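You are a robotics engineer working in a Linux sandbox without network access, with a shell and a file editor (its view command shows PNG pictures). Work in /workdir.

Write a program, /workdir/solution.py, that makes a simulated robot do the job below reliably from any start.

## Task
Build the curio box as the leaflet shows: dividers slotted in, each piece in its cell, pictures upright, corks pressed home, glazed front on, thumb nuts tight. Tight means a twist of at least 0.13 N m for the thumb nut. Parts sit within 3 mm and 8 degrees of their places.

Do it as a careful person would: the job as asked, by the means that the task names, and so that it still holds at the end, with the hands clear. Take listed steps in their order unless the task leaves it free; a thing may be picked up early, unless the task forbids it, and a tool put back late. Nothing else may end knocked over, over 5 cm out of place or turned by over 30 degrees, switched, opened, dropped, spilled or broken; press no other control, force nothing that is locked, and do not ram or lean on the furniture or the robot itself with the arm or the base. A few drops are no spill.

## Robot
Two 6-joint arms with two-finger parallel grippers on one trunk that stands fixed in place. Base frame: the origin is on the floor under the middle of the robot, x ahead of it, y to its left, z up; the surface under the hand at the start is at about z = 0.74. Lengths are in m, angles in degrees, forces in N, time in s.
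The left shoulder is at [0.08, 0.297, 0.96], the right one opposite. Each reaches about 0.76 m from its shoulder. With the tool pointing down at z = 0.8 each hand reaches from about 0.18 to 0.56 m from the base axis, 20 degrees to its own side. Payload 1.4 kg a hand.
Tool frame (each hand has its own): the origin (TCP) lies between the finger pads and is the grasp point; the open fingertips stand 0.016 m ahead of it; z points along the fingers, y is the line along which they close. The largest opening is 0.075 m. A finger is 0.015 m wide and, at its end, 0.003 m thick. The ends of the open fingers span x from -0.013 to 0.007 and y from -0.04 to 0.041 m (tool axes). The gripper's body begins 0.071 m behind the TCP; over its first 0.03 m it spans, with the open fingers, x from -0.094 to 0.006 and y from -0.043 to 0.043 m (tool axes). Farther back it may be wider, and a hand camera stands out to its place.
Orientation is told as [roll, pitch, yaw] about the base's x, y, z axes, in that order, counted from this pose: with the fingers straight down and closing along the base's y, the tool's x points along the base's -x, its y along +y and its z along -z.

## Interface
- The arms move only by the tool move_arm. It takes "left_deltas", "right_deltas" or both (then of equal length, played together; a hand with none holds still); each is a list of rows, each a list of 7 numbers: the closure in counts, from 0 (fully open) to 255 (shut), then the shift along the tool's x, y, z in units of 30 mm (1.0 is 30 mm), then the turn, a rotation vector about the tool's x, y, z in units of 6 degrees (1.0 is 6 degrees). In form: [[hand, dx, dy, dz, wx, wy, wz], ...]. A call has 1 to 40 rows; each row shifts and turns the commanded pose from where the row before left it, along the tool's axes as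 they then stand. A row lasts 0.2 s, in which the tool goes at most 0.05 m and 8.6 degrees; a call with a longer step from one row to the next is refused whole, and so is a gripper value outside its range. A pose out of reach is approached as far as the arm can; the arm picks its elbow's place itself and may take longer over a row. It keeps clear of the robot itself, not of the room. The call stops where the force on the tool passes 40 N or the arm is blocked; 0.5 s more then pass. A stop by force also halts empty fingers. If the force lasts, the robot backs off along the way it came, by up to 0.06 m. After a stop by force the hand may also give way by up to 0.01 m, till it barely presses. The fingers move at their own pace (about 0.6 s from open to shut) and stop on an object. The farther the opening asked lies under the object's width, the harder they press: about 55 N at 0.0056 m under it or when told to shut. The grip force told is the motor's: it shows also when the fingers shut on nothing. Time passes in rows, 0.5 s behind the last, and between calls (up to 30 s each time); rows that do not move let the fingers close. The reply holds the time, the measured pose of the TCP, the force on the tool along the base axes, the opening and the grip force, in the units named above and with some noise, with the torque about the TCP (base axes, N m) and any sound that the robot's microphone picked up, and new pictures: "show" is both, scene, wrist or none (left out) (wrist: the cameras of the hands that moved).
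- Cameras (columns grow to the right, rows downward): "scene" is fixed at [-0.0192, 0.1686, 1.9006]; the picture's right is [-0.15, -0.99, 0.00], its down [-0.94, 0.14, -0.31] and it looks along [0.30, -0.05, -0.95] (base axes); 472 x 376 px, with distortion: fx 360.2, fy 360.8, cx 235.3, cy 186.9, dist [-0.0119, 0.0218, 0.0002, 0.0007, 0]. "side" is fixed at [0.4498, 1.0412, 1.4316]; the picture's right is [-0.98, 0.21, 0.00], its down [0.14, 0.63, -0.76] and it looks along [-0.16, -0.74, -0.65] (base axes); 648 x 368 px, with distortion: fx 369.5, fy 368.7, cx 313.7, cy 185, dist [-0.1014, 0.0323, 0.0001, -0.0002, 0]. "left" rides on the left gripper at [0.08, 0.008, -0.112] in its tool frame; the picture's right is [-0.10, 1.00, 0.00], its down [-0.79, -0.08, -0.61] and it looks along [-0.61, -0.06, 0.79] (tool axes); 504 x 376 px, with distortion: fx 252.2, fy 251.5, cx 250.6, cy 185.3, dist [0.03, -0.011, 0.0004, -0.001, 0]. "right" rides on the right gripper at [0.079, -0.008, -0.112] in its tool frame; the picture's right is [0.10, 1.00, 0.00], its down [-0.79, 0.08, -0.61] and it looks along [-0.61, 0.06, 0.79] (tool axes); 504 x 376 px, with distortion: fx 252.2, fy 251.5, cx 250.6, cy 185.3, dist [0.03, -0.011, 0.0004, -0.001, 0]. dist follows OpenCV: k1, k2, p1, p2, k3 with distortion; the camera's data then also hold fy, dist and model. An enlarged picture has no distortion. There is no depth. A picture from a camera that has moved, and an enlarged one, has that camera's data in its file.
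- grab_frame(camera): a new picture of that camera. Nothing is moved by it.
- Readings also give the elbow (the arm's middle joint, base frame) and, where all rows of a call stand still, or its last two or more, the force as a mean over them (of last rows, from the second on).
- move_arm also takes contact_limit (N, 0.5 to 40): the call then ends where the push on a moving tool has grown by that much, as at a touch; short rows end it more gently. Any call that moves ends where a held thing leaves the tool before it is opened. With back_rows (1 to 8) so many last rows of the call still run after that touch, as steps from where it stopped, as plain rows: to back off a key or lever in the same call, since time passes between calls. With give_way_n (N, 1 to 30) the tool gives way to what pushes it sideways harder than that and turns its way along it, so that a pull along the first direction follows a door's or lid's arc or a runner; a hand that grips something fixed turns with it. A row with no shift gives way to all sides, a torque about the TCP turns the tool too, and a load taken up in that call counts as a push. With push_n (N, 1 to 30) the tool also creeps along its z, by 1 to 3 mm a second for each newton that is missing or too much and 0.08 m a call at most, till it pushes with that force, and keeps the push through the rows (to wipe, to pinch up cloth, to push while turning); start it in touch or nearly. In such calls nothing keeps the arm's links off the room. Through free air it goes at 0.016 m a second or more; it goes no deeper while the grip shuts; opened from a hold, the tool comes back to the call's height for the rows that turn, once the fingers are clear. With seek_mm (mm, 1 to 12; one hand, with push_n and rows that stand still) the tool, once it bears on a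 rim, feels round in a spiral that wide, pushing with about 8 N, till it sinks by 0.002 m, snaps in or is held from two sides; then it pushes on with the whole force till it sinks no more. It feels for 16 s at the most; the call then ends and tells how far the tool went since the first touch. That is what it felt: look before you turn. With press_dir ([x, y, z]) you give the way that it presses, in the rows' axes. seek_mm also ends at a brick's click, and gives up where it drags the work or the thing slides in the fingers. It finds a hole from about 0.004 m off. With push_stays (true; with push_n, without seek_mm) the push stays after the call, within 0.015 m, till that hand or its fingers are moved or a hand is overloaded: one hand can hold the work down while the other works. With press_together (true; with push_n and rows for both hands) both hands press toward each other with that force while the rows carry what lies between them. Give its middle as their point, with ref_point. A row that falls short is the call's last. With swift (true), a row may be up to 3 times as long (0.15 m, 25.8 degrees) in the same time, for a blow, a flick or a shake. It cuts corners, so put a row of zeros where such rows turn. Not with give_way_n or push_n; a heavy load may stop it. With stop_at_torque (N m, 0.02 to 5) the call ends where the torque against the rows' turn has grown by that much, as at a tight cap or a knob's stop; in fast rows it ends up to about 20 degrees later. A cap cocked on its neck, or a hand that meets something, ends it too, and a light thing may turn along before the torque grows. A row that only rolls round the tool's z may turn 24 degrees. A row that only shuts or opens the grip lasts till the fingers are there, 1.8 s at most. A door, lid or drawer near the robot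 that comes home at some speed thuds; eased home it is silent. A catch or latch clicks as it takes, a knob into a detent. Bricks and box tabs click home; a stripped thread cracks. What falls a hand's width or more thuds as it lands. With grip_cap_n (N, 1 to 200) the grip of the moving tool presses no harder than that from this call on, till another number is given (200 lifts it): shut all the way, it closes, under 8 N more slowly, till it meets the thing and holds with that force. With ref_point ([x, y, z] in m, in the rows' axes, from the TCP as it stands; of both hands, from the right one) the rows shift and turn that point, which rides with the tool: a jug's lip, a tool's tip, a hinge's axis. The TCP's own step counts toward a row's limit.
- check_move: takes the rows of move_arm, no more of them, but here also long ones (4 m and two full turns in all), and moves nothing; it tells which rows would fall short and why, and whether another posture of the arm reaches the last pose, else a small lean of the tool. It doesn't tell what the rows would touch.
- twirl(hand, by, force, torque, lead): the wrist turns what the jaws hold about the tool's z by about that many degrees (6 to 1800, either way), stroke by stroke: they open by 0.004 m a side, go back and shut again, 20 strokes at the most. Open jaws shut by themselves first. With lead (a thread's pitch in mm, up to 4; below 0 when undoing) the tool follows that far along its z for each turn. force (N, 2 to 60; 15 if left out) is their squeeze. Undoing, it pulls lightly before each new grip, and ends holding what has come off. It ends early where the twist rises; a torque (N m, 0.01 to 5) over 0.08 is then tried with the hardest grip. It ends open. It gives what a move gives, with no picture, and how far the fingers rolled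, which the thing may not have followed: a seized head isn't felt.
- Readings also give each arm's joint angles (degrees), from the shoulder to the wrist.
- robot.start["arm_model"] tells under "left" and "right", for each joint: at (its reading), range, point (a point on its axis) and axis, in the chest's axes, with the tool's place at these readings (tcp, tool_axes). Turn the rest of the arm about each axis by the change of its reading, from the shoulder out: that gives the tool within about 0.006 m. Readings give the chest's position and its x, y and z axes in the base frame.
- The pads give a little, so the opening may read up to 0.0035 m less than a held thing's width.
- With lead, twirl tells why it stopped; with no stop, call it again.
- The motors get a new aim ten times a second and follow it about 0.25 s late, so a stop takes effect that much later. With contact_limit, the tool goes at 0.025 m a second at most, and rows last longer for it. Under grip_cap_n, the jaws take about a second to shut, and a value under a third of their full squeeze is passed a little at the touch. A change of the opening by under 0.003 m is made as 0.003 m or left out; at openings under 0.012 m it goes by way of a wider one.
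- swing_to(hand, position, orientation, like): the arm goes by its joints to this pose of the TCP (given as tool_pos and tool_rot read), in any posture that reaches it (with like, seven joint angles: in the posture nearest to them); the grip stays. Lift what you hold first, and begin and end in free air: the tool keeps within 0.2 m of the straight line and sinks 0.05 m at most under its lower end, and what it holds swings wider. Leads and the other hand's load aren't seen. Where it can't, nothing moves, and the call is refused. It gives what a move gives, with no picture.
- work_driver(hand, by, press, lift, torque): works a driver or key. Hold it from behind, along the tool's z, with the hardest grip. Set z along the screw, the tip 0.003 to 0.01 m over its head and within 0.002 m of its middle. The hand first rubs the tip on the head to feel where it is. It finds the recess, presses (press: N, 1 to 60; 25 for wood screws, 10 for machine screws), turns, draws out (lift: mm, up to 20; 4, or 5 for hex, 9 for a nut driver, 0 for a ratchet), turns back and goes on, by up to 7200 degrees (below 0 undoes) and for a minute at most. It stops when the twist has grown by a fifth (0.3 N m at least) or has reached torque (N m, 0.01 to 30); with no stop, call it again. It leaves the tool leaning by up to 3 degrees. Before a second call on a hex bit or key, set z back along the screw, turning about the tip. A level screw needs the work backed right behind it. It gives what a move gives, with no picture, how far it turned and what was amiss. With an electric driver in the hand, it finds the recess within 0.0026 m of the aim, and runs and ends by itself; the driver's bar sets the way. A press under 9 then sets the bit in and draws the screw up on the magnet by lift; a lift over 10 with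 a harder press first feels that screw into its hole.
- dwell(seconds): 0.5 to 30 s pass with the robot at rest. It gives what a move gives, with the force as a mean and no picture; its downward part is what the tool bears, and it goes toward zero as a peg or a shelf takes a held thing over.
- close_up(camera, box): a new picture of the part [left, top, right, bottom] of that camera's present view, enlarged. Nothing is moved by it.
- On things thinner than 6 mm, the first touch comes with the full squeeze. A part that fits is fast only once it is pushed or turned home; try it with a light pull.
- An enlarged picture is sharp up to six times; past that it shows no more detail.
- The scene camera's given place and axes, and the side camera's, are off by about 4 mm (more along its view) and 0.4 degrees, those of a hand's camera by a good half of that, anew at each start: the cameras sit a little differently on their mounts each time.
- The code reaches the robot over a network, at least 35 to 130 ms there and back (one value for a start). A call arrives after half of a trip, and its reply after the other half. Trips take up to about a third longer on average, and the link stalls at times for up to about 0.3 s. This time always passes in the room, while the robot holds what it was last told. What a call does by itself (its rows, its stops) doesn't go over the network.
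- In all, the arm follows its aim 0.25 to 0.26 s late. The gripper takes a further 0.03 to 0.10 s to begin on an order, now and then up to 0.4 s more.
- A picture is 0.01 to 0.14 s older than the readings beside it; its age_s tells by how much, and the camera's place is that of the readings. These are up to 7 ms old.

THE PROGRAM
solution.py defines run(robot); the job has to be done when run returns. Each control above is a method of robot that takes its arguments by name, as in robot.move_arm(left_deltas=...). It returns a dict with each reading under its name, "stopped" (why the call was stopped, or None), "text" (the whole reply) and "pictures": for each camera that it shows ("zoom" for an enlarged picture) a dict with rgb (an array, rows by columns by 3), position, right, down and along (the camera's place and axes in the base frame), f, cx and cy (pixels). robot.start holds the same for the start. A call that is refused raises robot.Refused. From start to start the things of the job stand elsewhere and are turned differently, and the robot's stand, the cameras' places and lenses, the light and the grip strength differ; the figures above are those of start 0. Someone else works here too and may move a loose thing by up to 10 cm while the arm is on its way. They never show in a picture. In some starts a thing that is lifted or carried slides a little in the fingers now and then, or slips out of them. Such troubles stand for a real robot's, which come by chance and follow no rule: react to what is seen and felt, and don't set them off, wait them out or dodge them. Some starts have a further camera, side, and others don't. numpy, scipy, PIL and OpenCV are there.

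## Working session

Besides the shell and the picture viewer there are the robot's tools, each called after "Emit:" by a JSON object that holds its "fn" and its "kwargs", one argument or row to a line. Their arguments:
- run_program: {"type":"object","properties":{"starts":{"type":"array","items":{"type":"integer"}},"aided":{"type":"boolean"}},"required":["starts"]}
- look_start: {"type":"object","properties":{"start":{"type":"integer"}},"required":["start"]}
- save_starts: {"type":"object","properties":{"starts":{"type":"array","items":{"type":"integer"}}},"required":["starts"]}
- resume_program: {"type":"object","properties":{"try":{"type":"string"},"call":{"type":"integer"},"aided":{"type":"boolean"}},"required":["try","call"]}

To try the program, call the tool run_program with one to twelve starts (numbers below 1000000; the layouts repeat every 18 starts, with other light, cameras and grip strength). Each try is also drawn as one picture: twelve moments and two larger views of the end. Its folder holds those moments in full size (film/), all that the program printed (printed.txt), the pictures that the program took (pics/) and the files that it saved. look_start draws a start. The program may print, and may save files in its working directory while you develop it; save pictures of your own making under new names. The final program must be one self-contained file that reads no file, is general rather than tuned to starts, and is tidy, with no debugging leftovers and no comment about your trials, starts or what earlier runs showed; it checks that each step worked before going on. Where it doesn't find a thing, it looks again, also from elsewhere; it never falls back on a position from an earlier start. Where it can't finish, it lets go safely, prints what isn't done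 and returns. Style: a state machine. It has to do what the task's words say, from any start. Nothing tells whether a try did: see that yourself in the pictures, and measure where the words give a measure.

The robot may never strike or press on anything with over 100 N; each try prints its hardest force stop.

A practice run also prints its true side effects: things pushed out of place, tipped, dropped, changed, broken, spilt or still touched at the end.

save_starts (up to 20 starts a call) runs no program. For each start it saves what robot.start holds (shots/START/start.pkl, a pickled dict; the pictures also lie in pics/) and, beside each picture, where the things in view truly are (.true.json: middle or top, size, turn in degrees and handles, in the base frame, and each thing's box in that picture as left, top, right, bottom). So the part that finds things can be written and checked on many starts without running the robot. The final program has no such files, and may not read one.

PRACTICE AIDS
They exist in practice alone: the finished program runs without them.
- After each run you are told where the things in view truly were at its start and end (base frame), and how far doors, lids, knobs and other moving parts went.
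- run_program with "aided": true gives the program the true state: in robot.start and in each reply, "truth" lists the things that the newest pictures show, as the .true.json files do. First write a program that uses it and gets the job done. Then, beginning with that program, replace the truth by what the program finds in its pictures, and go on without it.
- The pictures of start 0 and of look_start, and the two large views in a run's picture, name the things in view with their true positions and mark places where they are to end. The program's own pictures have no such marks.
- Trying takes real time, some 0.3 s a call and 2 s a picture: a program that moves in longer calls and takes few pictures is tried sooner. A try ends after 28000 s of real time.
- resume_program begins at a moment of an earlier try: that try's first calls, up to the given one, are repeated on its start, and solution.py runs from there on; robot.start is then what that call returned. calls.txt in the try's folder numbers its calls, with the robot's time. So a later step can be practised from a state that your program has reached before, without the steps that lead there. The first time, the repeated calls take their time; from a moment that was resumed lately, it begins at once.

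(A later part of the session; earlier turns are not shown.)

Emit:
{"fn": "run_program", "kwargs": {
  "starts": [1,3,4,5,7,9,12,16,17,14],
  "aided": true
}}

```text
start 1: the program ran to its end; ended at 357 s after 316 calls; force stops 0; side effects: none; picture: runs/039_start1/film.png
truly, at the start (base frame, m): black curio case middle [0.492, 0.011, 0.769], turned -91.0 degrees; long divider middle [0.685, -0.328, 0.762], turned -99.0 degrees; short divider middle [0.664, -0.244, 0.762], turned -99.0 degrees; short divider middle [0.64, -0.402, 0.762], turned -99.0 degrees; short divider middle [0.618, -0.318, 0.762], turned -99.0 degrees; red pigment jar middle [0.361, -0.478, 0.751], turned 126.0 degrees; blue pigment jar middle [0.368, 0.02, 0.751], turned -31.0 degrees; green pigment jar middle [0.338, -0.392, 0.751], turned 176.0 degrees; red cotton reel middle [0.518, -0.185, 0.755], turned 83.0 degrees; black cotton reel middle [0.354, -0.227, 0.755], turned -13.0 degrees; fish picture block middle [0.465, -0.173, 0.753], turned 86.0 degrees; bee picture block middle [0.499, -0.348, 0.753], turned -162.0 degrees; watch picture block middle [0.42, -0.24, 0.753], turned -70.0 degrees; glazed front middle [0.434, 0.337, 0.753], turned -87.0 degrees; cork stopper middle [0.518, -0.278, 0.748], turned -124.0 degrees; cork stopper middle [0.41, -0.358, 0.748], turned 156.0 degrees
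truly, at the end (base frame, m): black curio case middle [0.492, 0.011, 0.769], turned -91.0 degrees; long divider middle [0.492, 0.012, 0.764], turned -91.0 degrees; short divider middle [0.491, -0.052, 0.764], turned 179.0 degrees; short divider middle [0.492, 0.012, 0.764], turned 179.0 degrees; short divider middle [0.493, 0.075, 0.764], turned 179.0 degrees; red pigment jar middle [0.361, -0.478, 0.751], turned 126.0 degrees; blue pigment jar middle [0.368, 0.02, 0.751], turned -31.0 degrees; green pigment jar middle [0.338, -0.392, 0.751], turned 176.0 degrees; red cotton reel middle [0.518, -0.185, 0.755], turned 83.0 degrees; black cotton reel middle [0.354, -0.227, 0.755], turned -13.0 degrees; fish picture block middle [0.465, -0.173, 0.753], turned 86.0 degrees; bee picture block middle [0.499, -0.348, 0.753], turned -162.0 degrees; watch picture block middle [0.42, -0.24, 0.753], turned -70.0 degrees; glazed front middle [0.434, 0.337, 0.753], turned -87.0 degrees; cork stopper middle [0.518, -0.278, 0.748], turned -124.0 degrees; cork stopper middle [0.41, -0.358, 0.748], turned 156.0 degrees
The curio box is built.

start 3: the program ran to its end; ended at 487 s after 496 calls; force stops 0; side effects: none; picture: runs/039_start3/film.png
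truly, at the start (base frame, m): black curio case middle [0.453, 0.036, 0.769], turned -97.0 degrees; long divider middle [0.645, -0.341, 0.762], turned -90.0 degrees; short divider middle [0.611, -0.261, 0.762], turned -90.0 degrees; short divider middle [0.611, -0.421, 0.762], turned -90.0 degrees; short divider middle [0.577, -0.342, 0.762], turned -90.0 degrees; red pigment jar middle [0.383, -0.154, 0.751], turned 0.0 degrees; blue pigment jar middle [0.438, -0.166, 0.751], turned -58.0 degrees; green pigment jar middle [0.451, -0.406, 0.751], turned 170.0 degrees; red cotton reel middle [0.497, -0.222, 0.755], turned -67.0 degrees; black cotton reel middle [0.493, -0.154, 0.755], turned 38.0 degrees; fish picture block middle [0.723, -0.283, 0.753], turned -20.0 degrees; bee picture block middle [0.426, -0.33, 0.753], turned 118.0 degrees; watch picture block middle [0.484, -0.348, 0.753], turned -178.0 degrees; glazed front middle [0.426, 0.37, 0.753], turned -92.0 degrees; cork stopper middle [0.386, -0.21, 0.748], turned 67.0 degrees; cork stopper middle [0.328, -0.079, 0.748], turned -18.0 degrees
truly, at the end (base frame, m): black curio case middle [0.45, 0.036, 0.769], turned -99.0 degrees; long divider middle [0.45, 0.036, 0.764], turned 81.0 degrees; short divider middle [0.45, 0.037, 0.764], turned -9.0 degrees; short divider middle [0.44, -0.027, 0.764], turned -8.0 degrees; short divider middle [0.459, 0.1, 0.764], turned -9.0 degrees; red pigment jar middle [0.383, -0.154, 0.751], turned 0.0 degrees; blue pigment jar middle [0.438, -0.166, 0.751], turned -58.0 degrees; green pigment jar middle [0.451, -0.406, 0.751], turned 170.0 degrees; red cotton reel middle [0.497, -0.222, 0.755], turned -67.0 degrees; black cotton reel middle [0.493, -0.154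, 0.755], turned 38.0 degrees; fish picture block middle [0.723, -0.283, 0.753], turned -20.0 degrees; bee picture block middle [0.426, -0.33, 0.753], turned 118.0 degrees; watch picture block middle [0.484, -0.348, 0.753], turned -178.0 degrees; glazed front middle [0.426, 0.37, 0.753], turned -92.0 degrees; cork stopper middle [0.386, -0.21, 0.748], turned 67.0 degrees; cork stopper middle [0.328, -0.079, 0.748], turned -18.0 degrees
short divider: the right arm stopped: it fell short
short divider: the right arm stopped: it fell short
short divider: the right arm stopped: it fell short
short divider: the right arm stopped: it fell short
short divider: the right arm stopped: it fell short
short divider: the right arm stopped: it fell short
The curio box is built.

start 4: the program ran to its end; ended at 263 s after 220 calls; force stops 5, the hardest at 40 N; side effects: none; picture: runs/039_start4/film.png
truly, at the start (base frame, m): black curio case middle [0.522, 0.135, 0.769], turned -89.0 degrees; long divider middle [0.713, -0.172, 0.762], turned -83.0 degrees; short divider middle [0.669, -0.097, 0.762], turned -83.0 degrees; short divider middle [0.689, -0.256, 0.762], turned -83.0 degrees; short divider middle [0.645, -0.181, 0.762], turned -83.0 degrees; red pigment jar middle [0.411, 0.155, 0.751], turned 84.0 degrees; blue pigment jar middle [0.357, -0.145, 0.751], turned 59.0 degrees; green pigment jar middle [0.551, -0.33, 0.751], turned -77.0 degrees; red cotton reel middle [0.403, -0.264, 0.755], turned -17.0 degrees; black cotton reel middle [0.538, -0.231, 0.755], turned -163.0 degrees; fish picture block middle [0.496, -0.063, 0.753], turned -65.0 degrees; bee picture block middle [0.786, -0.138, 0.753], turned 161.0 degrees; watch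 picture block middle [0.494, -0.153, 0.753], turned 55.0 degrees; glazed front middle [0.478, 0.522, 0.753], turned -91.0 degrees; cork stopper middle [0.559, -0.185, 0.748], turned -151.0 degrees; cork stopper middle [0.4, -0.059, 0.748], turned 110.0 degrees
truly, at the end (base frame, m): black curio case middle [0.522, 0.135, 0.769], turned -89.0 degrees; long divider middle [0.676, -0.19, 0.762], turned -107.0 degrees; short divider middle [0.666, -0.104, 0.762], turned -107.0 degrees; short divider middle [0.62, -0.257, 0.762], turned -107.0 degrees; short divider middle [0.61, -0.171, 0.762], turned -107.0 degrees; red pigment jar middle [0.411, 0.155, 0.751], turned 84.0 degrees; blue pigment jar middle [0.357, -0.145, 0.751], turned 59.0 degrees; green pigment jar middle [0.551, -0.33, 0.751], turned -77.0 degrees; red cotton reel middle [0.403, -0.264, 0.755], turned -17.0 degrees; black cotton reel middle [0.538, -0.231, 0.755], turned -163.0 degrees; fish picture block middle [0.496, -0.063, 0.753], turned -65.0 degrees; bee picture block middle [0.786, -0.138, 0.753], turned 161.0 degrees; watch picture block middle [0.494, -0.153, 0.753], turned 55.0 degrees; glazed front middle [0.478, 0.522, 0.753], turned -91.0 degrees; cork stopper middle [0.559, -0.185, 0.748], turned -151.0 degrees; cork stopper middle [0.4, -0.059, 0.748], turned 110.0 degrees
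long divider: the right arm stopped: stopped in row 24 (right hand): the force on the tool passed its limit at 40 N (the readings are from after the stop); the commanded pose is now the measured one
long divider: the right arm stopped: stopped in row 8 (right hand): the force on the tool passed its limit at 40 N (the readings are from after the stop); the commanded pose is now the measured one
long divider: the right arm stopped: stopped in row 5 (right hand): the force on the tool passed its limit at 40 N (the readings are from after the stop); the commanded pose is now the measured one
long divider: the right arm stopped: stopped in row 5 (right hand): the force on the tool passed its limit at 40 N (the readings are from after the stop); the commanded pose is now the measured one
long divider: the right arm stopped: stopped in row 6 (right hand): the force on the tool passed its limit at 40 N (the readings are from after the stop); the commanded pose is now the measured one
Not done: long divider, short divider, short divider, short divider, bee block

start 5: the program ran to its end; ended at 424 s after 444 calls; force stops 0; side effects: none; picture: runs/039_start5/film.png
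truly, at the start (base frame, m): black curio case middle [0.498, 0.091, 0.769], turned -90.0 degrees; long divider middle [0.642, -0.26, 0.762], turned -89.0 degrees; short divider middle [0.606, -0.181, 0.762], turned -89.0 degrees; short divider middle [0.609, -0.341, 0.762], turned -89.0 degrees; short divider middle [0.574, -0.261, 0.762], turned -89.0 degrees; red pigment jar middle [0.461, -0.345, 0.751], turned 47.0 degrees; blue pigment jar middle [0.362, 0.075, 0.751], turned 46.0 degrees; green pigment jar middle [0.751, -0.175, 0.751], turned -155.0 degrees; red cotton reel middle [0.39, -0.249, 0.755], turned 129.0 degrees; black cotton reel middle [0.362, -0.371, 0.755], turned -178.0 degrees; fish picture block middle [0.359, -0.009, 0.753], turned 78.0 degrees; bee picture block middle [0.7, -0.367, 0.753], turned -109.0 degrees; watch picture block middle [0.467, -0.428, 0.753], turned -23.0 degrees; glazed front middle [0.431, 0.418, 0.753], turned -91.0 degrees; cork stopper middle [0.444, -0.096, 0.748], turned -72.0 degrees; cork stopper middle [0.384, -0.316, 0.748], turned -100.0 degrees
truly, at the end (base frame, m): black curio case middle [0.497, 0.092, 0.769], turned -91.0 degrees; long divider middle [0.497, 0.092, 0.764], turned -91.0 degrees; short divider middle [0.496, 0.027, 0.764], turned 179.0 degrees; short divider middle [0.497, 0.092, 0.764], turned 179.0 degrees; short divider middle [0.498, 0.156, 0.764], turned 179.0 degrees; red pigment jar middle [0.461, -0.345, 0.751], turned 47.0 degrees; blue pigment jar middle [0.362, 0.075, 0.751], turned 46.0 degrees; green pigment jar middle [0.527, -0.005, 0.758], turned 160.0 degrees; red cotton reel middle [0.39, -0.249, 0.755], turned 129.0 degrees; black cotton reel middle [0.362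, -0.371, 0.755], turned -178.0 degrees; fish picture block middle [0.359, -0.009, 0.753], turned 78.0 degrees; bee picture block middle [0.7, -0.367, 0.753], turned -109.0 degrees; watch picture block middle [0.467, -0.428, 0.753], turned -23.0 degrees; glazed front middle [0.431, 0.418, 0.753], turned -91.0 degrees; cork stopper middle [0.444, -0.096, 0.748], turned -72.0 degrees; cork stopper middle [0.384, -0.316, 0.748], turned -100.0 degrees
The curio box is built.

start 7: the program ran to its end; ended at 587 s after 451 calls; force stops 0; side effects: none; picture: runs/039_start7/film.png
truly, at the start (base frame, m): black curio case middle [0.479, 0.217, 0.769], turned -95.0 degrees; long divider middle [0.655, -0.14, 0.762], turned -90.0 degrees; short divider middle [0.621, -0.06, 0.762], turned -90.0 degrees; short divider middle [0.622, -0.22, 0.762], turned -90.0 degrees; short divider middle [0.587, -0.14, 0.762], turned -90.0 degrees; red pigment jar middle [0.365, -0.069, 0.751], turned 28.0 degrees; blue pigment jar middle [0.346, -0.127, 0.751], turned 101.0 degrees; green pigment jar middle [0.44, -0.015, 0.751], turned -49.0 degrees; red cotton reel middle [0.358, -0.227, 0.755], turned 104.0 degrees; black cotton reel middle [0.341, -0.177, 0.755], turned 132.0 degrees; fish picture block middle [0.518, -0.024, 0.753], turned -41.0 degrees; bee picture block middle [0.423, -0.16, 0.753], turned 23.0 degrees; watch picture block middle [0.414, -0.299, 0.753], turned 20.0 degrees; glazed front middle [0.422, 0.538, 0.753], turned -84.0 degrees; cork stopper middle [0.513, -0.256, 0.748], turned 47.0 degrees; cork stopper middle [0.351, 0.342, 0.748], turned 38.0 degrees
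truly, at the end (base frame, m): black curio case middle [0.478, 0.217, 0.769], turned -96.0 degrees; long divider middle [0.478, 0.217, 0.764], turned -96.0 degrees; short divider middle [0.641, -0.062, 0.762], turned -102.0 degrees; short divider middle [0.485, 0.281, 0.764], turned 174.0 degrees; short divider middle [0.591, -0.132, 0.762], turned -102.0 degrees; red pigment jar middle [0.365, -0.069, 0.751], turned 28.0 degrees; blue pigment jar middle [0.346, -0.127, 0.751], turned 101.0 degrees; green pigment jar middle [0.44, -0.015, 0.751], turned -49.0 degrees; red cotton reel middle [0.358, -0.227, 0.755], turned 104.0 degrees; black cotton reel middle [0.341, -0.177, 0.755], turned 132.0 degrees; fish picture block middle [0.518, -0.024, 0.753], turned -41.0 degrees; bee picture block middle [0.423, -0.16, 0.753], turned 23.0 degrees; watch picture block middle [0.414, -0.299, 0.753], turned 20.0 degrees; glazed front middle [0.422, 0.538, 0.753], turned -84.0 degrees; cork stopper middle [0.513, -0.256, 0.748], turned 47.0 degrees; cork stopper middle [0.351, 0.342, 0.748], turned 38.0 degrees
short divider: the right arm stopped: it fell short
short divider: it doesn't go in
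short divider: the right arm stopped: it fell short
short divider: it doesn't go in
short divider: the right arm stopped: it fell short
short divider: the right arm stopped: it fell short
short divider: the right arm stopped: it fell short
short divider: the right arm stopped: it fell short
short divider: the right arm stopped: it fell short
short divider: the right arm stopped: it fell short
short divider: the right arm stopped: it fell short
Not done: short divider, short divider

start 9: the program ran to its end; ended at 391 s after 380 calls; force stops 0; side effects: none; picture: runs/039_start9/film.png
truly, at the start (base frame, m): black curio case middle [0.481, 0.041, 0.769], turned -93.0 degrees; long divider middle [0.67, -0.317, 0.762], turned -82.0 degrees; short divider middle [0.626, -0.243, 0.762], turned -82.0 degrees; short divider middle [0.647, -0.401, 0.762], turned -82.0 degrees; short divider middle [0.603, -0.326, 0.762], turned -82.0 degrees; red pigment jar middle [0.435, -0.22, 0.751], turned 112.0 degrees; blue pigment jar middle [0.375, -0.282, 0.751], turned -143.0 degrees; green pigment jar middle [0.38, -0.457, 0.751], turned 46.0 degrees; red cotton reel middle [0.319, -0.386, 0.755], turned 46.0 degrees; black cotton reel middle [0.516, -0.352, 0.755], turned -49.0 degrees; fish picture block middle [0.356, -0.158, 0.753], turned -43.0 degrees; bee picture block middle [0.382, -0.372, 0.753], turned -117.0 degrees; watch picture block middle [0.353, -0.075, 0.753], turned 0.0 degrees; glazed front middle [0.44, 0.357, 0.753], turned -94.0 degrees; cork stopper middle [0.484, -0.188, 0.748], turned 72.0 degrees; cork stopper middle [0.354, 0.002, 0.748], turned -158.0 degrees
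truly, at the end (base frame, m): black curio case middle [0.481, 0.041, 0.769], turned -93.0 degrees; long divider middle [0.481, 0.041, 0.764], turned -93.0 degrees; short divider middle [0.481, 0.041, 0.764], turned 177.0 degrees; short divider middle [0.478, -0.023, 0.764], turned 177.0 degrees; short divider middle [0.483, 0.105, 0.764], turned 177.0 degrees; red pigment jar middle [0.435, -0.22, 0.751], turned 112.0 degrees; blue pigment jar middle [0.375, -0.282, 0.751], turned -143.0 degrees; green pigment jar middle [0.38, -0.457, 0.751], turned 46.0 degrees; red cotton reel middle [0.319, -0.386, 0.755], turned 46.0 degrees; black cotton reel middle [0.516, -0.352, 0.755], turned -49.0 degrees; fish picture block middle [0.356, -0.158, 0.753], turned -43.0 degrees; bee picture block middle [0.382, -0.372, 0.753], turned -117.0 degrees; watch picture block middle [0.353, -0.075, 0.753], turned 0.0 degrees; glazed front middle [0.44, 0.357, 0.753], turned -94.0 degrees; cork stopper middle [0.484, -0.188, 0.748], turned 72.0 degrees; cork stopper middle [0.354, 0.002, 0.748], turned -158.0 degrees
The curio box is built.

start 12: the program ran to its end; ended at 665 s after 657 calls; force stops 2, the hardest at 40 N; side effects: panel stand was pushed out of place; picture: runs/039_start12/film.png
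truly, at the start (base frame, m): black curio case middle [0.482, 0.132, 0.769], turned -93.0 degrees; long divider middle [0.66, -0.22, 0.762], turned -88.0 degrees; short divider middle [0.624, -0.141, 0.762], turned -88.0 degrees; short divider middle [0.629, -0.301, 0.762], turned -88.0 degrees; short divider middle [0.592, -0.222, 0.762], turned -88.0 degrees; red pigment jar middle [0.416, -0.267, 0.751], turned 21.0 degrees; blue pigment jar middle [0.342, 0.013, 0.751], turned 167.0 degrees; green pigment jar middle [0.401, -0.188, 0.751], turned -118.0 degrees; red cotton reel middle [0.445, -0.322, 0.755], turned -151.0 degrees; black cotton reel middle [0.528, -0.104, 0.755], turned 174.0 degrees; fish picture block middle [0.353, -0.093, 0.753], turned -146.0 degrees; bee picture block middle [0.755, -0.199, 0.753], turned -73.0 degrees; watch picture block middle [0.417, -0.386, 0.753], turned 102.0 degrees; glazed front middle [0.423, 0.454, 0.753], turned -88.0 degrees; cork stopper middle [0.355, 0.109, 0.748], turned -152.0 degrees; cork stopper middle [0.351, -0.216, 0.748], turned -36.0 degrees
truly, at the end (base frame, m): black curio case middle [0.48, 0.132, 0.769], turned -93.0 degrees; long divider middle [0.48, 0.132, 0.764], turned -93.0 degrees; short divider middle [0.477, 0.068, 0.764], turned 176.0 degrees; short divider middle [0.481, 0.132, 0.764], turned 177.0 degrees; short divider middle [0.484, 0.196, 0.764], turned 177.0 degrees; red pigment jar middle [0.416, -0.267, 0.751], turned 21.0 degrees; blue pigment jar middle [0.342, 0.013, 0.751], turned 167.0 degrees; green pigment jar middle [0.401, -0.188, 0.751], turned -118.0 degrees; red cotton reel middle [0.445, -0.322, 0.755], turned -151.0 degrees; black cotton reel middle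 [0.528, -0.104, 0.755], turned 174.0 degrees; fish picture block middle [0.353, -0.093, 0.753], turned -146.0 degrees; bee picture block middle [0.515, 0.162, 0.759], turned -93.0 degrees; watch picture block middle [0.417, -0.386, 0.753], turned 102.0 degrees; glazed front middle [0.423, 0.454, 0.753], turned -88.0 degrees; cork stopper middle [0.355, 0.109, 0.748], turned -152.0 degrees; cork stopper middle [0.351, -0.216, 0.748], turned -36.0 degrees
long divider: the right arm stopped: stopped in row 8 (right hand): the force on the tool passed its limit at 40 N (the readings are from after the stop); the commanded pose is now the measured one
long divider: the right arm stopped: stopped in row 5 (right hand): the force on the tool passed its limit at 40 N (the readings are from after the stop); the commanded pose is now the measured one
short divider: the right arm stopped: it fell short
short divider: the right arm stopped: it fell short
short divider: the right arm stopped: it fell short
The curio box is built.

start 16: the program ran to its end; ended at 676 s after 684 calls; force stops 0; side effects: none; picture: runs/039_start16/film.png
truly, at the start (base frame, m): black curio case middle [0.485, 0.021, 0.769], turned -84.0 degrees; long divider middle [0.642, -0.321, 0.762], turned -89.0 degrees; short divider middle [0.607, -0.242, 0.762], turned -89.0 degrees; short divider middle [0.609, -0.402, 0.762], turned -89.0 degrees; short divider middle [0.574, -0.322, 0.762], turned -89.0 degrees; red pigment jar middle [0.501, -0.167, 0.751], turned -129.0 degrees; blue pigment jar middle [0.753, -0.404, 0.751], turned 83.0 degrees; green pigment jar middle [0.437, -0.294, 0.751], turned -27.0 degrees; red cotton reel middle [0.418, -0.225, 0.755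], turned -122.0 degrees; black cotton reel middle [0.389, -0.337, 0.755], turned -178.0 degrees; fish picture block middle [0.365, -0.052, 0.753], turned 10.0 degrees; bee picture block middle [0.751, -0.232, 0.753], turned -161.0 degrees; watch picture block middle [0.414, -0.399, 0.753], turned -118.0 degrees; glazed front middle [0.44, 0.349, 0.753], turned -86.0 degrees; cork stopper middle [0.362, 0.105, 0.748], turned 36.0 degrees; cork stopper middle [0.37, -0.108, 0.748], turned 19.0 degrees
truly, at the end (base frame, m): black curio case middle [0.466, 0.045, 0.769], turned -85.0 degrees; long divider middle [0.466, 0.045, 0.764], turned 95.0 degrees; short divider middle [0.466, 0.045, 0.764], turned 5.0 degrees; short divider middle [0.471, -0.018, 0.764], turned 5.0 degrees; short divider middle [0.46, 0.109, 0.764], turned 5.0 degrees; red pigment jar middle [0.501, -0.167, 0.751], turned -129.0 degrees; blue pigment jar middle [0.49, 0.144, 0.758], turned 163.0 degrees; green pigment jar middle [0.437, -0.294, 0.751], turned -27.0 degrees; red cotton reel middle [0.418, -0.225, 0.755], turned -122.0 degrees; black cotton reel middle [0.389, -0.337, 0.755], turned -178.0 degrees; fish picture block middle [0.365, -0.052, 0.753], turned 10.0 degrees; bee picture block middle [0.496, 0.08, 0.759], turned -85.0 degrees; watch picture block middle [0.414, -0.399, 0.753], turned -118.0 degrees; glazed front middle [0.44, 0.349, 0.753], turned -86.0 degrees; cork stopper middle [0.362, 0.105, 0.748], turned 36.0 degrees; cork stopper middle [0.37, -0.108, 0.748], turned 19.0 degrees
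long divider: the hand's camera doesn't show the case where it was
short divider: it doesn't go in
blue jar: the right arm stopped: stopped in row 6 (right hand): the held thing left the tool; the commanded pose is now the measured one
The curio box is built.

start 17: the program ran to its end; ended at 665 s after 717 calls; force stops 0; side effects: none; picture: runs/039_start17/film.png
truly, at the start (base frame, m): black curio case middle [0.48, 0.125, 0.769], turned -89.0 degrees; long divider middle [0.651, -0.195, 0.762], turned -90.0 degrees; short divider middle [0.617, -0.115, 0.762], turned -90.0 degrees; short divider middle [0.617, -0.275, 0.762], turned -90.0 degrees; short divider middle [0.583, -0.195, 0.762], turned -90.0 degrees; red pigment jar middle [0.371, -0.031, 0.751], turned 69.0 degrees; blue pigment jar middle [0.366, -0.106, 0.751], turned -175.0 degrees; green pigment jar middle [0.365, 0.03, 0.751], turned 134.0 degrees; red cotton reel middle [0.4, -0.214, 0.755], turned -140.0 degrees; black cotton reel middle [0.48, -0.343, 0.755], turned 164.0 degrees; fish picture block middle [0.716, -0.329, 0.753], turned -158.0 degrees; bee picture block middle [0.454, -0.275, 0.753], turned -103.0 degrees; watch picture block middle [0.755, -0.119, 0.753], turned 147.0 degrees; glazed front middle [0.417, 0.466, 0.753], turned -86.0 degrees; cork stopper middle [0.351, 0.091, 0.748], turned 147.0 degrees; cork stopper middle [0.338, -0.239, 0.748], turned -5.0 degrees
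truly, at the end (base frame, m): black curio case middle [0.479, 0.125, 0.769], turned -89.0 degrees; long divider middle [0.657, -0.204, 0.771], turned -107.0 degrees; short divider middle [0.639, -0.117, 0.762], turned -106.0 degrees; short divider middle [0.595, -0.27, 0.762], turned -106.0 degrees; short divider middle [0.584, -0.184, 0.762], turned -106.0 degrees; red pigment jar middle [0.371, -0.031, 0.751], turned 69.0 degrees; blue pigment jar middle [0.366, -0.106, 0.751], turned -175.0 degrees; green pigment jar middle [0.365, 0.03, 0.751], turned 134.0 degrees; red cotton reel middle [0.4, -0.214, 0.755], turned -140.0 degrees; black cotton reel middle [0.48, -0.343, 0.755], turned 164.0 degrees; fish picture block middle [0.716, -0.329, 0.753], turned -158.0 degrees; bee picture block middle [0.454, -0.275, 0.753], turned -103.0 degrees; watch picture block middle [0.755, -0.119, 0.753], turned 147.0 degrees; glazed front middle [0.417, 0.466, 0.753], turned -86.0 degrees; cork stopper middle [0.351, 0.091, 0.748], turned 147.0 degrees; cork stopper middle [0.338, -0.239, 0.748], turned -5.0 degrees
long divider: the hand's camera doesn't show the case where it was
long divider: the hand's camera doesn't show the case where it was
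long divider: the hand's camera doesn't show the case where it was
long divider: the hand's camera doesn't show the case where it was
long divider: the hand's camera doesn't show the case where it was
long divider: the hand's camera doesn't show the case where it was
long divider: the hand's camera doesn't show the case where it was
long divider: the hand's camera doesn't show the case where it was
long divider: the hand's camera doesn't show the case where it was
long divider: the hand's camera doesn't show the case where it was
long divider: the hand's camera doesn't show the case where it was
long divider: the right arm stopped: it fell short
Not done: long divider, short divider, short divider, short divider, watch block

start 14: the program ran to its end; ended at 398 s after 403 calls; force stops 0; side effects: none; picture: runs/039_start14/film.png
truly, at the start (base frame, m): black curio case middle [0.436, 0.075, 0.769], turned 99.0 degrees; long divider middle [0.598, -0.294, 0.762], turned -91.0 degrees; short divider middle [0.566, -0.213, 0.762], turned -91.0 degrees; short divider middle [0.563, -0.373, 0.762], turned -91.0 degrees; short divider middle [0.53, -0.293, 0.762], turned -91.0 degrees; red pigment jar middle [0.398, -0.16, 0.751], turned -144.0 degrees; blue pigment jar middle [0.302, 0.078, 0.751], turned -151.0 degrees; green pigment jar middle [0.386, -0.416, 0.751], turned -27.0 degrees; red cotton reel middle [0.419, -0.216, 0.755], turned -43.0 degrees; black cotton reel middle [0.295, -0.32, 0.755], turned 39.0 degrees; fish picture block middle [0.371, -0.299, 0.753], turned 15.0 degrees; bee picture block middle [0.291, -0.221, 0.753], turned -157.0 degrees; watch picture block middle [0.427, -0.29, 0.753], turned -83.0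 degrees; glazed front middle [0.395, 0.434, 0.753], turned -88.0 degrees; cork stopper middle [0.355, -0.215, 0.748], turned 101.0 degrees; cork stopper middle [0.298, -0.014, 0.748], turned -52.0 degrees
truly, at the end (base frame, m): black curio case middle [0.436, 0.075, 0.769], turned 99.0 degrees; long divider middle [0.436, 0.075, 0.764], turned -81.0 degrees; short divider middle [0.436, 0.075, 0.764], turned -171.0 degrees; short divider middle [0.445, 0.012, 0.764], turned -171.0 degrees; short divider middle [0.425, 0.138, 0.764], turned -171.0 degrees; red pigment jar middle [0.398, -0.16, 0.751], turned -144.0 degrees; blue pigment jar middle [0.302, 0.078, 0.751], turned -151.0 degrees; green pigment jar middle [0.386, -0.416, 0.751], turned -27.0 degrees; red cotton reel middle [0.419, -0.216, 0.755], turned -43.0 degrees; black cotton reel middle [0.295, -0.32, 0.755], turned 39.0 degrees; fish picture block middle [0.371, -0.299, 0.753], turned 15.0 degrees; bee picture block middle [0.291, -0.221, 0.753], turned -157.0 degrees; watch picture block middle [0.427, -0.29, 0.753], turned -83.0 degrees; glazed front middle [0.395, 0.434, 0.753], turned -88.0 degrees; cork stopper middle [0.355, -0.215, 0.748], turned 101.0 degrees; cork stopper middle [0.298, -0.014, 0.748], turned -52.0 degrees
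long divider: it doesn't go in
The curio box is built.
```

```bash
cd /workdir; wc -l src/*.py dev/hooks.py; cat dev/config.json; ls runs | tail -30; df -h . | tail -1
```

```text
   188 src/p1_geometry.py
   326 src/p2_vision.py
   112 src/p3_models.py
   220 src/p4_arm.py
   123 src/p5_space.py
   235 src/p6_parts.py
   166 src/p7_survey.py
   270 src/p8_bench.py
   147 src/p9_insert.py
    91 src/pa_fasten.py
   454 src/pb_job.py
   106 dev/hooks.py
  2438 total
{"only": {"all":["divider"],"5":["divider","green jar"],"12":["divider","bee"],"16":["divider","bee","blue jar"],"17":["divider","watch"],"4":["divider","bee"]}, "press": {"5":3,"12":3,"16":4,"17":2.5}, "until": 800}
032_start17
032_start9
033_start10
033_start11
033_start13
033_start6
034_start6
035_start6
036_start1
036_start12
036_start13
036_start16
036_start17
036_start3
036_start5
036_start6
036_start7
036_start9
037_start16
038_start16
039_start1
039_start12
039_start14
039_start16
039_start17
039_start3
039_start4
039_start5
039_start7
039_start9
/dev/vda        252G  5.2G   76G   7% /
```

```bash
cd /workdir; cat src/p1*.py src/p3*.py
```

```text
"""Builds the curio box: dividers, jars, corks, reels, picture blocks, glazed front, thumb nuts.

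The hand cameras are fitted to a model of the case, which gives the arms' true poses. Each part is
found, gripped, measured in the fingers, brought over its place, felt in and checked. The job runs
as a state machine (class Job). Lengths are in metres and angles in radians unless named otherwise.
"""
import functools
import itertools
from typing import NamedTuple

import cv2
import numpy as np
from scipy.optimize import linear_sum_assignment
from scipy.spatial import ConvexHull, cKDTree
from scipy.spatial.transform import Rotation

cv2.setNumThreads(1)

MM = 1e-3
DEG = np.pi / 180
TABLE_Z = 0.74
UP = np.array([0.0, 0.0, 1.0])


class Trouble(Exception):
    """A step can't go on as planned."""


# ---------------------------------------------------------------------------------------------
# Poses (4 x 4 matrices)

def rot(vector):
    return cv2.Rodrigues(np.asarray(vector, float))[0]


def rotvec(R):
    return Rotation.from_matrix(R).as_rotvec()


def rot_x(a):
    return np.array([[1, 0, 0], [0, np.cos(a), -np.sin(a)], [0, np.sin(a), np.cos(a)]])


def rot_y(a):
    return np.array([[np.cos(a), 0, np.sin(a)], [0, 1, 0], [-np.sin(a), 0, np.cos(a)]])


def rot_z(a):
    return np.array([[np.cos(a), -np.sin(a), 0], [np.sin(a), np.cos(a), 0], [0, 0, 1]])


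def frame(R=None, p=(0, 0, 0)):
    T = np.eye(4)
    T[:3, 3] = p
    if R is not None:
        T[:3, :3] = R
    return T


def at(x=0.0, y=0.0, z=0.0, yaw=0.0):
    return frame(rot_z(yaw), (x, y, z))


def on_table(x, y, yaw=0.0):
    return at(x, y, TABLE_Z, yaw)


def inv(T):
    return frame(T[:3, :3].T, -T[:3, :3].T @ T[:3, 3])


def apply(T, points):
    return np.asarray(points, float) @ T[:3, :3].T + T[:3, 3]


def shifted(T, offset):
    return frame(T[:3, :3], T[:3, 3] + offset)


def raised(T, height):
    return shifted(T, UP * height)


def twist(six):
    return frame(rot(six[3:]), six[:3])


def untwist(T):
    return np.r_[T[:3, 3], rotvec(T[:3, :3])]


def blend(A, B, share):
    turn = rot(rotvec(A[:3, :3].T @ B[:3, :3]) * share)
    return frame(A[:3, :3] @ turn, A[:3, 3] + (B[:3, 3] - A[:3, 3]) * share)


def yaw_of(T):
    return np.arctan2(T[1, 0] - T[0, 1], T[0, 0] + T[1, 1])


def toward(heading):
    return rot_z(heading)[:, 0]


def levelled(T):
    return on_table(*T[:2, 3], yaw_of(T))


def wrap(angle, period=2 * np.pi):
    return (angle + period / 2) % period - period / 2


def norm(v):
    return np.linalg.norm(v, axis=-1)


def unit(v):
    return v / np.maximum(norm(v), 1e-12)[..., None]


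def gap_xy(A, B):
    return norm(A[:2, 3] - B[:2, 3])


def gap_yaw(A, B):
    return abs(wrap(yaw_of(A) - yaw_of(B)))


# ---------------------------------------------------------------------------------------------
# Arm kinematics. Joints: azimuth, shoulder, elbow, wrist pitch, wrist yaw, roll.

SIDES = ("left", "right")
SHOULDER = {"left": np.array([0.06, 0.3, 0.96]), "right": np.array([0.06, -0.3, 0.96])}
LINKS = np.array([[0.02, 0, 0], [0, 0, 0.264], [0.245, 0, 0.06], [0.074, 0, 0]])
WRIST_TO_TCP = np.array([0.044, 0, 0.1663])
FLANGE = np.array([[0.0, 0, 1], [0, 1, 0], [-1, 0, 0]])
DOWN = np.diag([-1.0, 1, -1])
JOINT_LOW = np.array([-140, -88, 14, -88, -88, -118]) * DEG
JOINT_HIGH = np.array([140, 118, 175, 88, 88, 118]) * DEG


def pointing(yaw, lean, bank=0.0):
    """Tool axes: fingers down, leant toward the heading `yaw`, banked along the closing line."""
    return rot_z(yaw) @ rot_x(bank) @ rot_y(-lean) @ DOWN


def forward(side, q):
    """The TCP's pose and the places of the joints."""
    R = rot_z(q[0])
    places = [SHOULDER[side]]
    for link, pitch in zip(LINKS, (0, q[1], q[2] - np.pi / 2, q[3])):
        R = R @ rot_y(pitch)
        places.append(places[-1] + R @ link)
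    R = R @ rot_z(-q[4]) @ rot_x(q[5]) @ FLANGE
    return frame(R, places[-1] + R @ WRIST_TO_TCP), np.array(places)


def inverse(side, T):
    """Joint angles for a TCP pose; beyond the reach, the elbow's angle falls under its limit."""
    wrist = apply(T, -WRIST_TO_TCP) - SHOULDER[side]
    azimuth = np.arctan2(wrist[1], wrist[0])
    M = rot_z(-azimuth) @ T[:3, :3] @ FLANGE.T
    swing, pitch = -np.arcsin(np.clip(M[1, 0], -1, 1)), np.arctan2(-M[2, 0], M[0, 0])
    rest = (rot_y(pitch) @ rot_z(-swing)).T @ M
    out = np.hypot(wrist[0], wrist[1]) - LINKS[0, 0] - LINKS[3, 0] * np.cos(pitch)
    high = wrist[2] + LINKS[3, 0] * np.sin(pitch)
    upper, fore, span = LINKS[1, 2], norm(LINKS[2]), np.hypot(out, high)
    inner = np.arccos(np.clip((upper**2 + span**2 - fore**2) / (2 * upper * span), -1, 1))
    bend = np.arccos(np.clip((span**2 - upper**2 - fore**2) / (2 * upper * fore), -1, 1))
    shoulder = np.pi / 2 - np.arctan2(high, out) - inner
    elbow = bend + np.arctan2(LINKS[2, 2], LINKS[2, 0]) - 5 * max(span - upper - fore, 0)
    return np.array([azimuth, shoulder, elbow, pitch - shoulder - elbow + np.pi / 2, swing,
                     np.arctan2(rest[2, 1], rest[1, 1])])


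def slack(q):
    """How far the nearest joint is from its limit (the elbow counts less, as it nears its end fast)."""
    room = np.minimum(q - JOINT_LOW, JOINT_HIGH - q)
    room[2] = (room[2] - 6 * DEG) * 0.5
    return room.min()


def gravity_torques(side, q):
    tool, places = forward(side, q)
    centres = np.vstack([(places[1:4] + places[2:5]) / 2, places[4], places[4] + 0.075 * tool[:3, 2]])
    weights = 9.81 * np.array([1.47, 0.98, 0.47, 0.4, 0.65])
    outward = rot_z(q[0])[:, 0]
    return np.array([weights[i:] @ ((centres[i:] - places[i + 1]) @ outward) for i in range(3)])


# ---------------------------------------------------------------------------------------------
# Models, in millimetres, each with its origin under its middle

MAT, DARK, SHADE, PAPER = (165, 178, 156), (74, 73, 75), (30, 29, 30), (205, 190, 160)
BRASS, FINGER = (205, 160, 60), (58, 58, 60)
PIGMENT = {"blue": (80, 118, 188), "red": (190, 84, 72), "green": (96, 158, 84)}
THREAD = {"red": (160, 45, 50), "black": (55, 52, 58)}
PAINT = {"watch": (197, 189, 182), "bee": (225, 191, 105), "fish": (235, 168, 108)}
DRAWINGS = {
    "watch": "8858567577 5625246374 2222223243 2111112224 1124332115 2357774416 2456865505 "
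             "4675458713 4688478713 4577667505 3466656217 5346330068 6643003798 5787778887",
    "bee": "4445689987 4555689986 5545578886 5544346665 5554015665 3334005433 3222003333 "
           "4443114676 4433015575 4433014565 4544444554 5555544444 5555544444 4555544444",
    "fish": "4434237654 3443023665 3343003554 3345435444 3345423444 3454422344 4675322343 "
            "5775322333 6665322333 8764323333 9853223343 9844213343 7644114344 6433223434"}
CELLS = {"blue jar": (-96, 32), "bee block": (-32, 32), "red reel": (32, 32), "green jar": (96, 32),
         "watch block": (-96, -32), "red jar": (-32, -32), "fish block": (32, -32), "black reel": (96, -32)}
STUDS = [(-131, -67), (131, 67), (131, -67), (-131, 67)]
FLOOR, SEAT_TOP, PEG_TOP, RIM, STUD_TOP = 6.0, 11.0, 28.0, 42.0, 55.5


def dim(colour, share=0.58):
    return tuple(share * np.array(colour))


def slab(x, y, z0, z1, top, side, middle=(0, 0), step=6 * MM):
    return Box((middle[0] - x / 2, middle[1] - y / 2, z0), (middle[0] + x / 2, middle[1] + y / 2, z1), top, side, step)


def fence(outer, inner, z0, z1, top, side, middle=(0, 0)):
    bars = []
    for sign in (-1, 1):
        x, y = np.add(middle, sign * np.add(outer, inner) / 4)
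        bars += [slab(outer[0], (outer[1] - inner[1]) / 2, z0, z1, top, side, (middle[0], y)),
                 slab((outer[0] - inner[0]) / 2, outer[1], z0, z1, top, side, (x, middle[1]))]
    return bars


def case_model():
    lining = FLOOR + 0.2
    solids = [slab(253, 125, 1, lining, PAPER, SHADE)] + fence((271, 143), (253, 125), 1, RIM, DARK, SHADE)
    solids += [Round(x, y, 2.43, RIM, STUD_TOP, BRASS, dim(BRASS, 0.9), count=8) for x, y in STUDS]
    for name, (x, y) in CELLS.items():
        variety, kind = name.split()
        if kind == "jar":
            solids += [Round(x, y, 17.95, lining, SEAT_TOP, PIGMENT[variety], dim(PIGMENT[variety]), bore=14.6)]
        elif kind == "reel":
            solids += [Round(x, y, 17.6, lining, lining + 0.3, THREAD[variety], THREAD[variety]),
                       Round(x, y, 3.42, lining, PEG_TOP - 1, (215, 175, 130), (130, 95, 60), count=8)]
        else:
            solids += fence((38.15, 48.15), (31.25, 41.25), lining, SEAT_TOP, (190, 145, 105), (50, 35, 20), (x, y))
    return solids


@functools.lru_cache(maxsize=None)
def finger_models(width_mm, colour=UNKNOWN, margin=0.0):
    """Both fingers in the tool frame. A section gives z, the near and the far edge's x and the thickness."""
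    sections = [(16.3, 5.5, -6, 0.5), (14.3, 7, -7.7, 2), (6, 7, -15.2, 3.6), (-4, 7, -22.4, 5.2), (-14, 7, -29, 7.4),
                (-26, 7, -36.2, 12.5), (-40, 7, -59, 18.3), (-56, 7, -80, 25), (-70, 7, -80, 25)]
    return [Hull([(x, sign * (width_mm / 2 + 0.5 + y), z + margin) for z, near, far, thick in pair
                  for x in (near + margin, far - margin) for y in (-margin, thick + margin)], colour, 2 * MM)
            for sign in (-1, 1) for pair in zip(sections, sections[1:])]


def jar_model(colour):
    return [Round(0, 0, 12, 1.8, 15, colour, dim(np.add(colour, MAT), 0.33), count=40)]


def reel_model(thread):
    pale = (232, 193, 148)
    return [Round(0, 0, 12.94, 26.9, 30, pale, dim(pale, 0.7), count=40), Round(0, 0, 3.96, 30, 30.02, SHADE, SHADE),
            Round(0, 0, 12.24, 3.1, 26.9, SHADE, dim(thread, 0.65), count=40),
            Round(0, 0, 12.94, 0, 3.1, pale, dim(pale, 0.7), count=40)]


def divider_model(length, slots, half, top, side):
    """A board with slots at these x through its lower (0) or upper (1) half."""
    ends = [-length / 2, *(x + d for x in slots for d in (-1.75, 1.75)), length / 2]
    return ([Box((a, -1.5, 0), (b, 1.5, 35), top, side, 3 * MM) for a, b in zip(ends[::2], ends[1::2])]
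            + [slab(3.5, 3, 17.5 * (1 - half), 17.5 * (2 - half), top, side, (x, 0), 20 * MM) for x in slots])


def block_hull(xs, ys, zs, step=12 * MM):
    return Hull(list(itertools.product(xs, ys, zs)), step=step)


PALM = block_hull((-97, 9), (-48, 48), (-101, -64))
WRIST = block_hull((-90, -10), (-35, 35), (-200, -101))
CAMERA = block_hull((68, 106), (-24, 24), (-142, -102), step=8 * MM)
CASE = case_model()
RACK = [slab(305, 96, 0, 14, (190, 155, 115), (135, 115, 82), step=5 * MM)]
LONG_DIVIDER = divider_model(258, (-64, 0, 64), 1, (100, 160, 148), (55, 108, 100))
SHORT_DIVIDER = divider_model(130, (0,), 0, (240, 225, 192), (165, 147, 118))
RACK_SLOTS = [(258, (0, 34)), (130, (-80, 0)), (130, (80, 0)), (130, (0, -34))]
FULL_RACK = RACK + [slab(length, 3, 5, 40, like[0].top, like[0].side, middle)
                    for (length, middle), like in zip(RACK_SLOTS, [LONG_DIVIDER] + 3 * [SHORT_DIVIDER])]
GLASS = [Round(0, 0, 14, 0, 0.9, PAPER, SHADE, foot=13.45, count=0), Round(0, 0, 14, 0.9, 15.95, PAPER, MAT, count=40),
         Round(0, 0, 10.8, 15.95, 18.45, PAPER, SHADE, foot=14, count=40),
         Round(0, 0, 10.8, 18.45, 23, PAPER, MAT, count=40), Round(0, 0, 9.25, 23, 23.02, SHADE, SHADE, count=40)]
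CORK = [Round(0, 0, 11.5, 6.4, 16, (218, 170, 113), (115, 90, 58), count=48), Round(0, 0, 9, 0, 6.4, SHADE, SHADE, count=0)]
NUT = [Round(0, 0, 9.9, 4, 13, BRASS, dim(BRASS, 0.6), count=48), Round(0, 0, 2.75, 13, 13.02, (60, 35, 10), SHADE),
       Round(0, 0, 6.3, 0, 4, SHADE, SHADE, count=0)]
FRONT = (fence((285, 157), (250, 123), 0, 6, DARK, dim(DARK, 0.8)) + [slab(14, 123, 0, 6, DARK, dim(DARK, 0.8))]
         + [Round(0, 0, 9.8, 15, 27, BRASS, dim(BRASS, 0.7), count=32), Round(0, 0, 5, 6, 15, BRASS, dim(BRASS), count=0)]
         + [Round(x, y, 3.05, 6, 6.05, (10, 10, 10), SHADE, count=12) for x, y in STUDS])
FRONT_PANE = [slab(285, 157, 0, 6, DARK, DARK), Round(0, 0, 10, 6, 27, BRASS, BRASS)]
PLATE = (on_table(0, 0), [block_hull((-120, 168), (-445, 445), (100, 123))])
TABLE = (on_table(0, 0), [Box((-500, -1500, -30), (1500, 1500, 0), MAT, MAT)])
LEAFLET = [Hull([(x, y, z) for y in (-210, 210) for x, z in ((0, 0), (152, 264), (160, 0), (155, 264))],
                (206, 198, 186), 8 * MM)]
```

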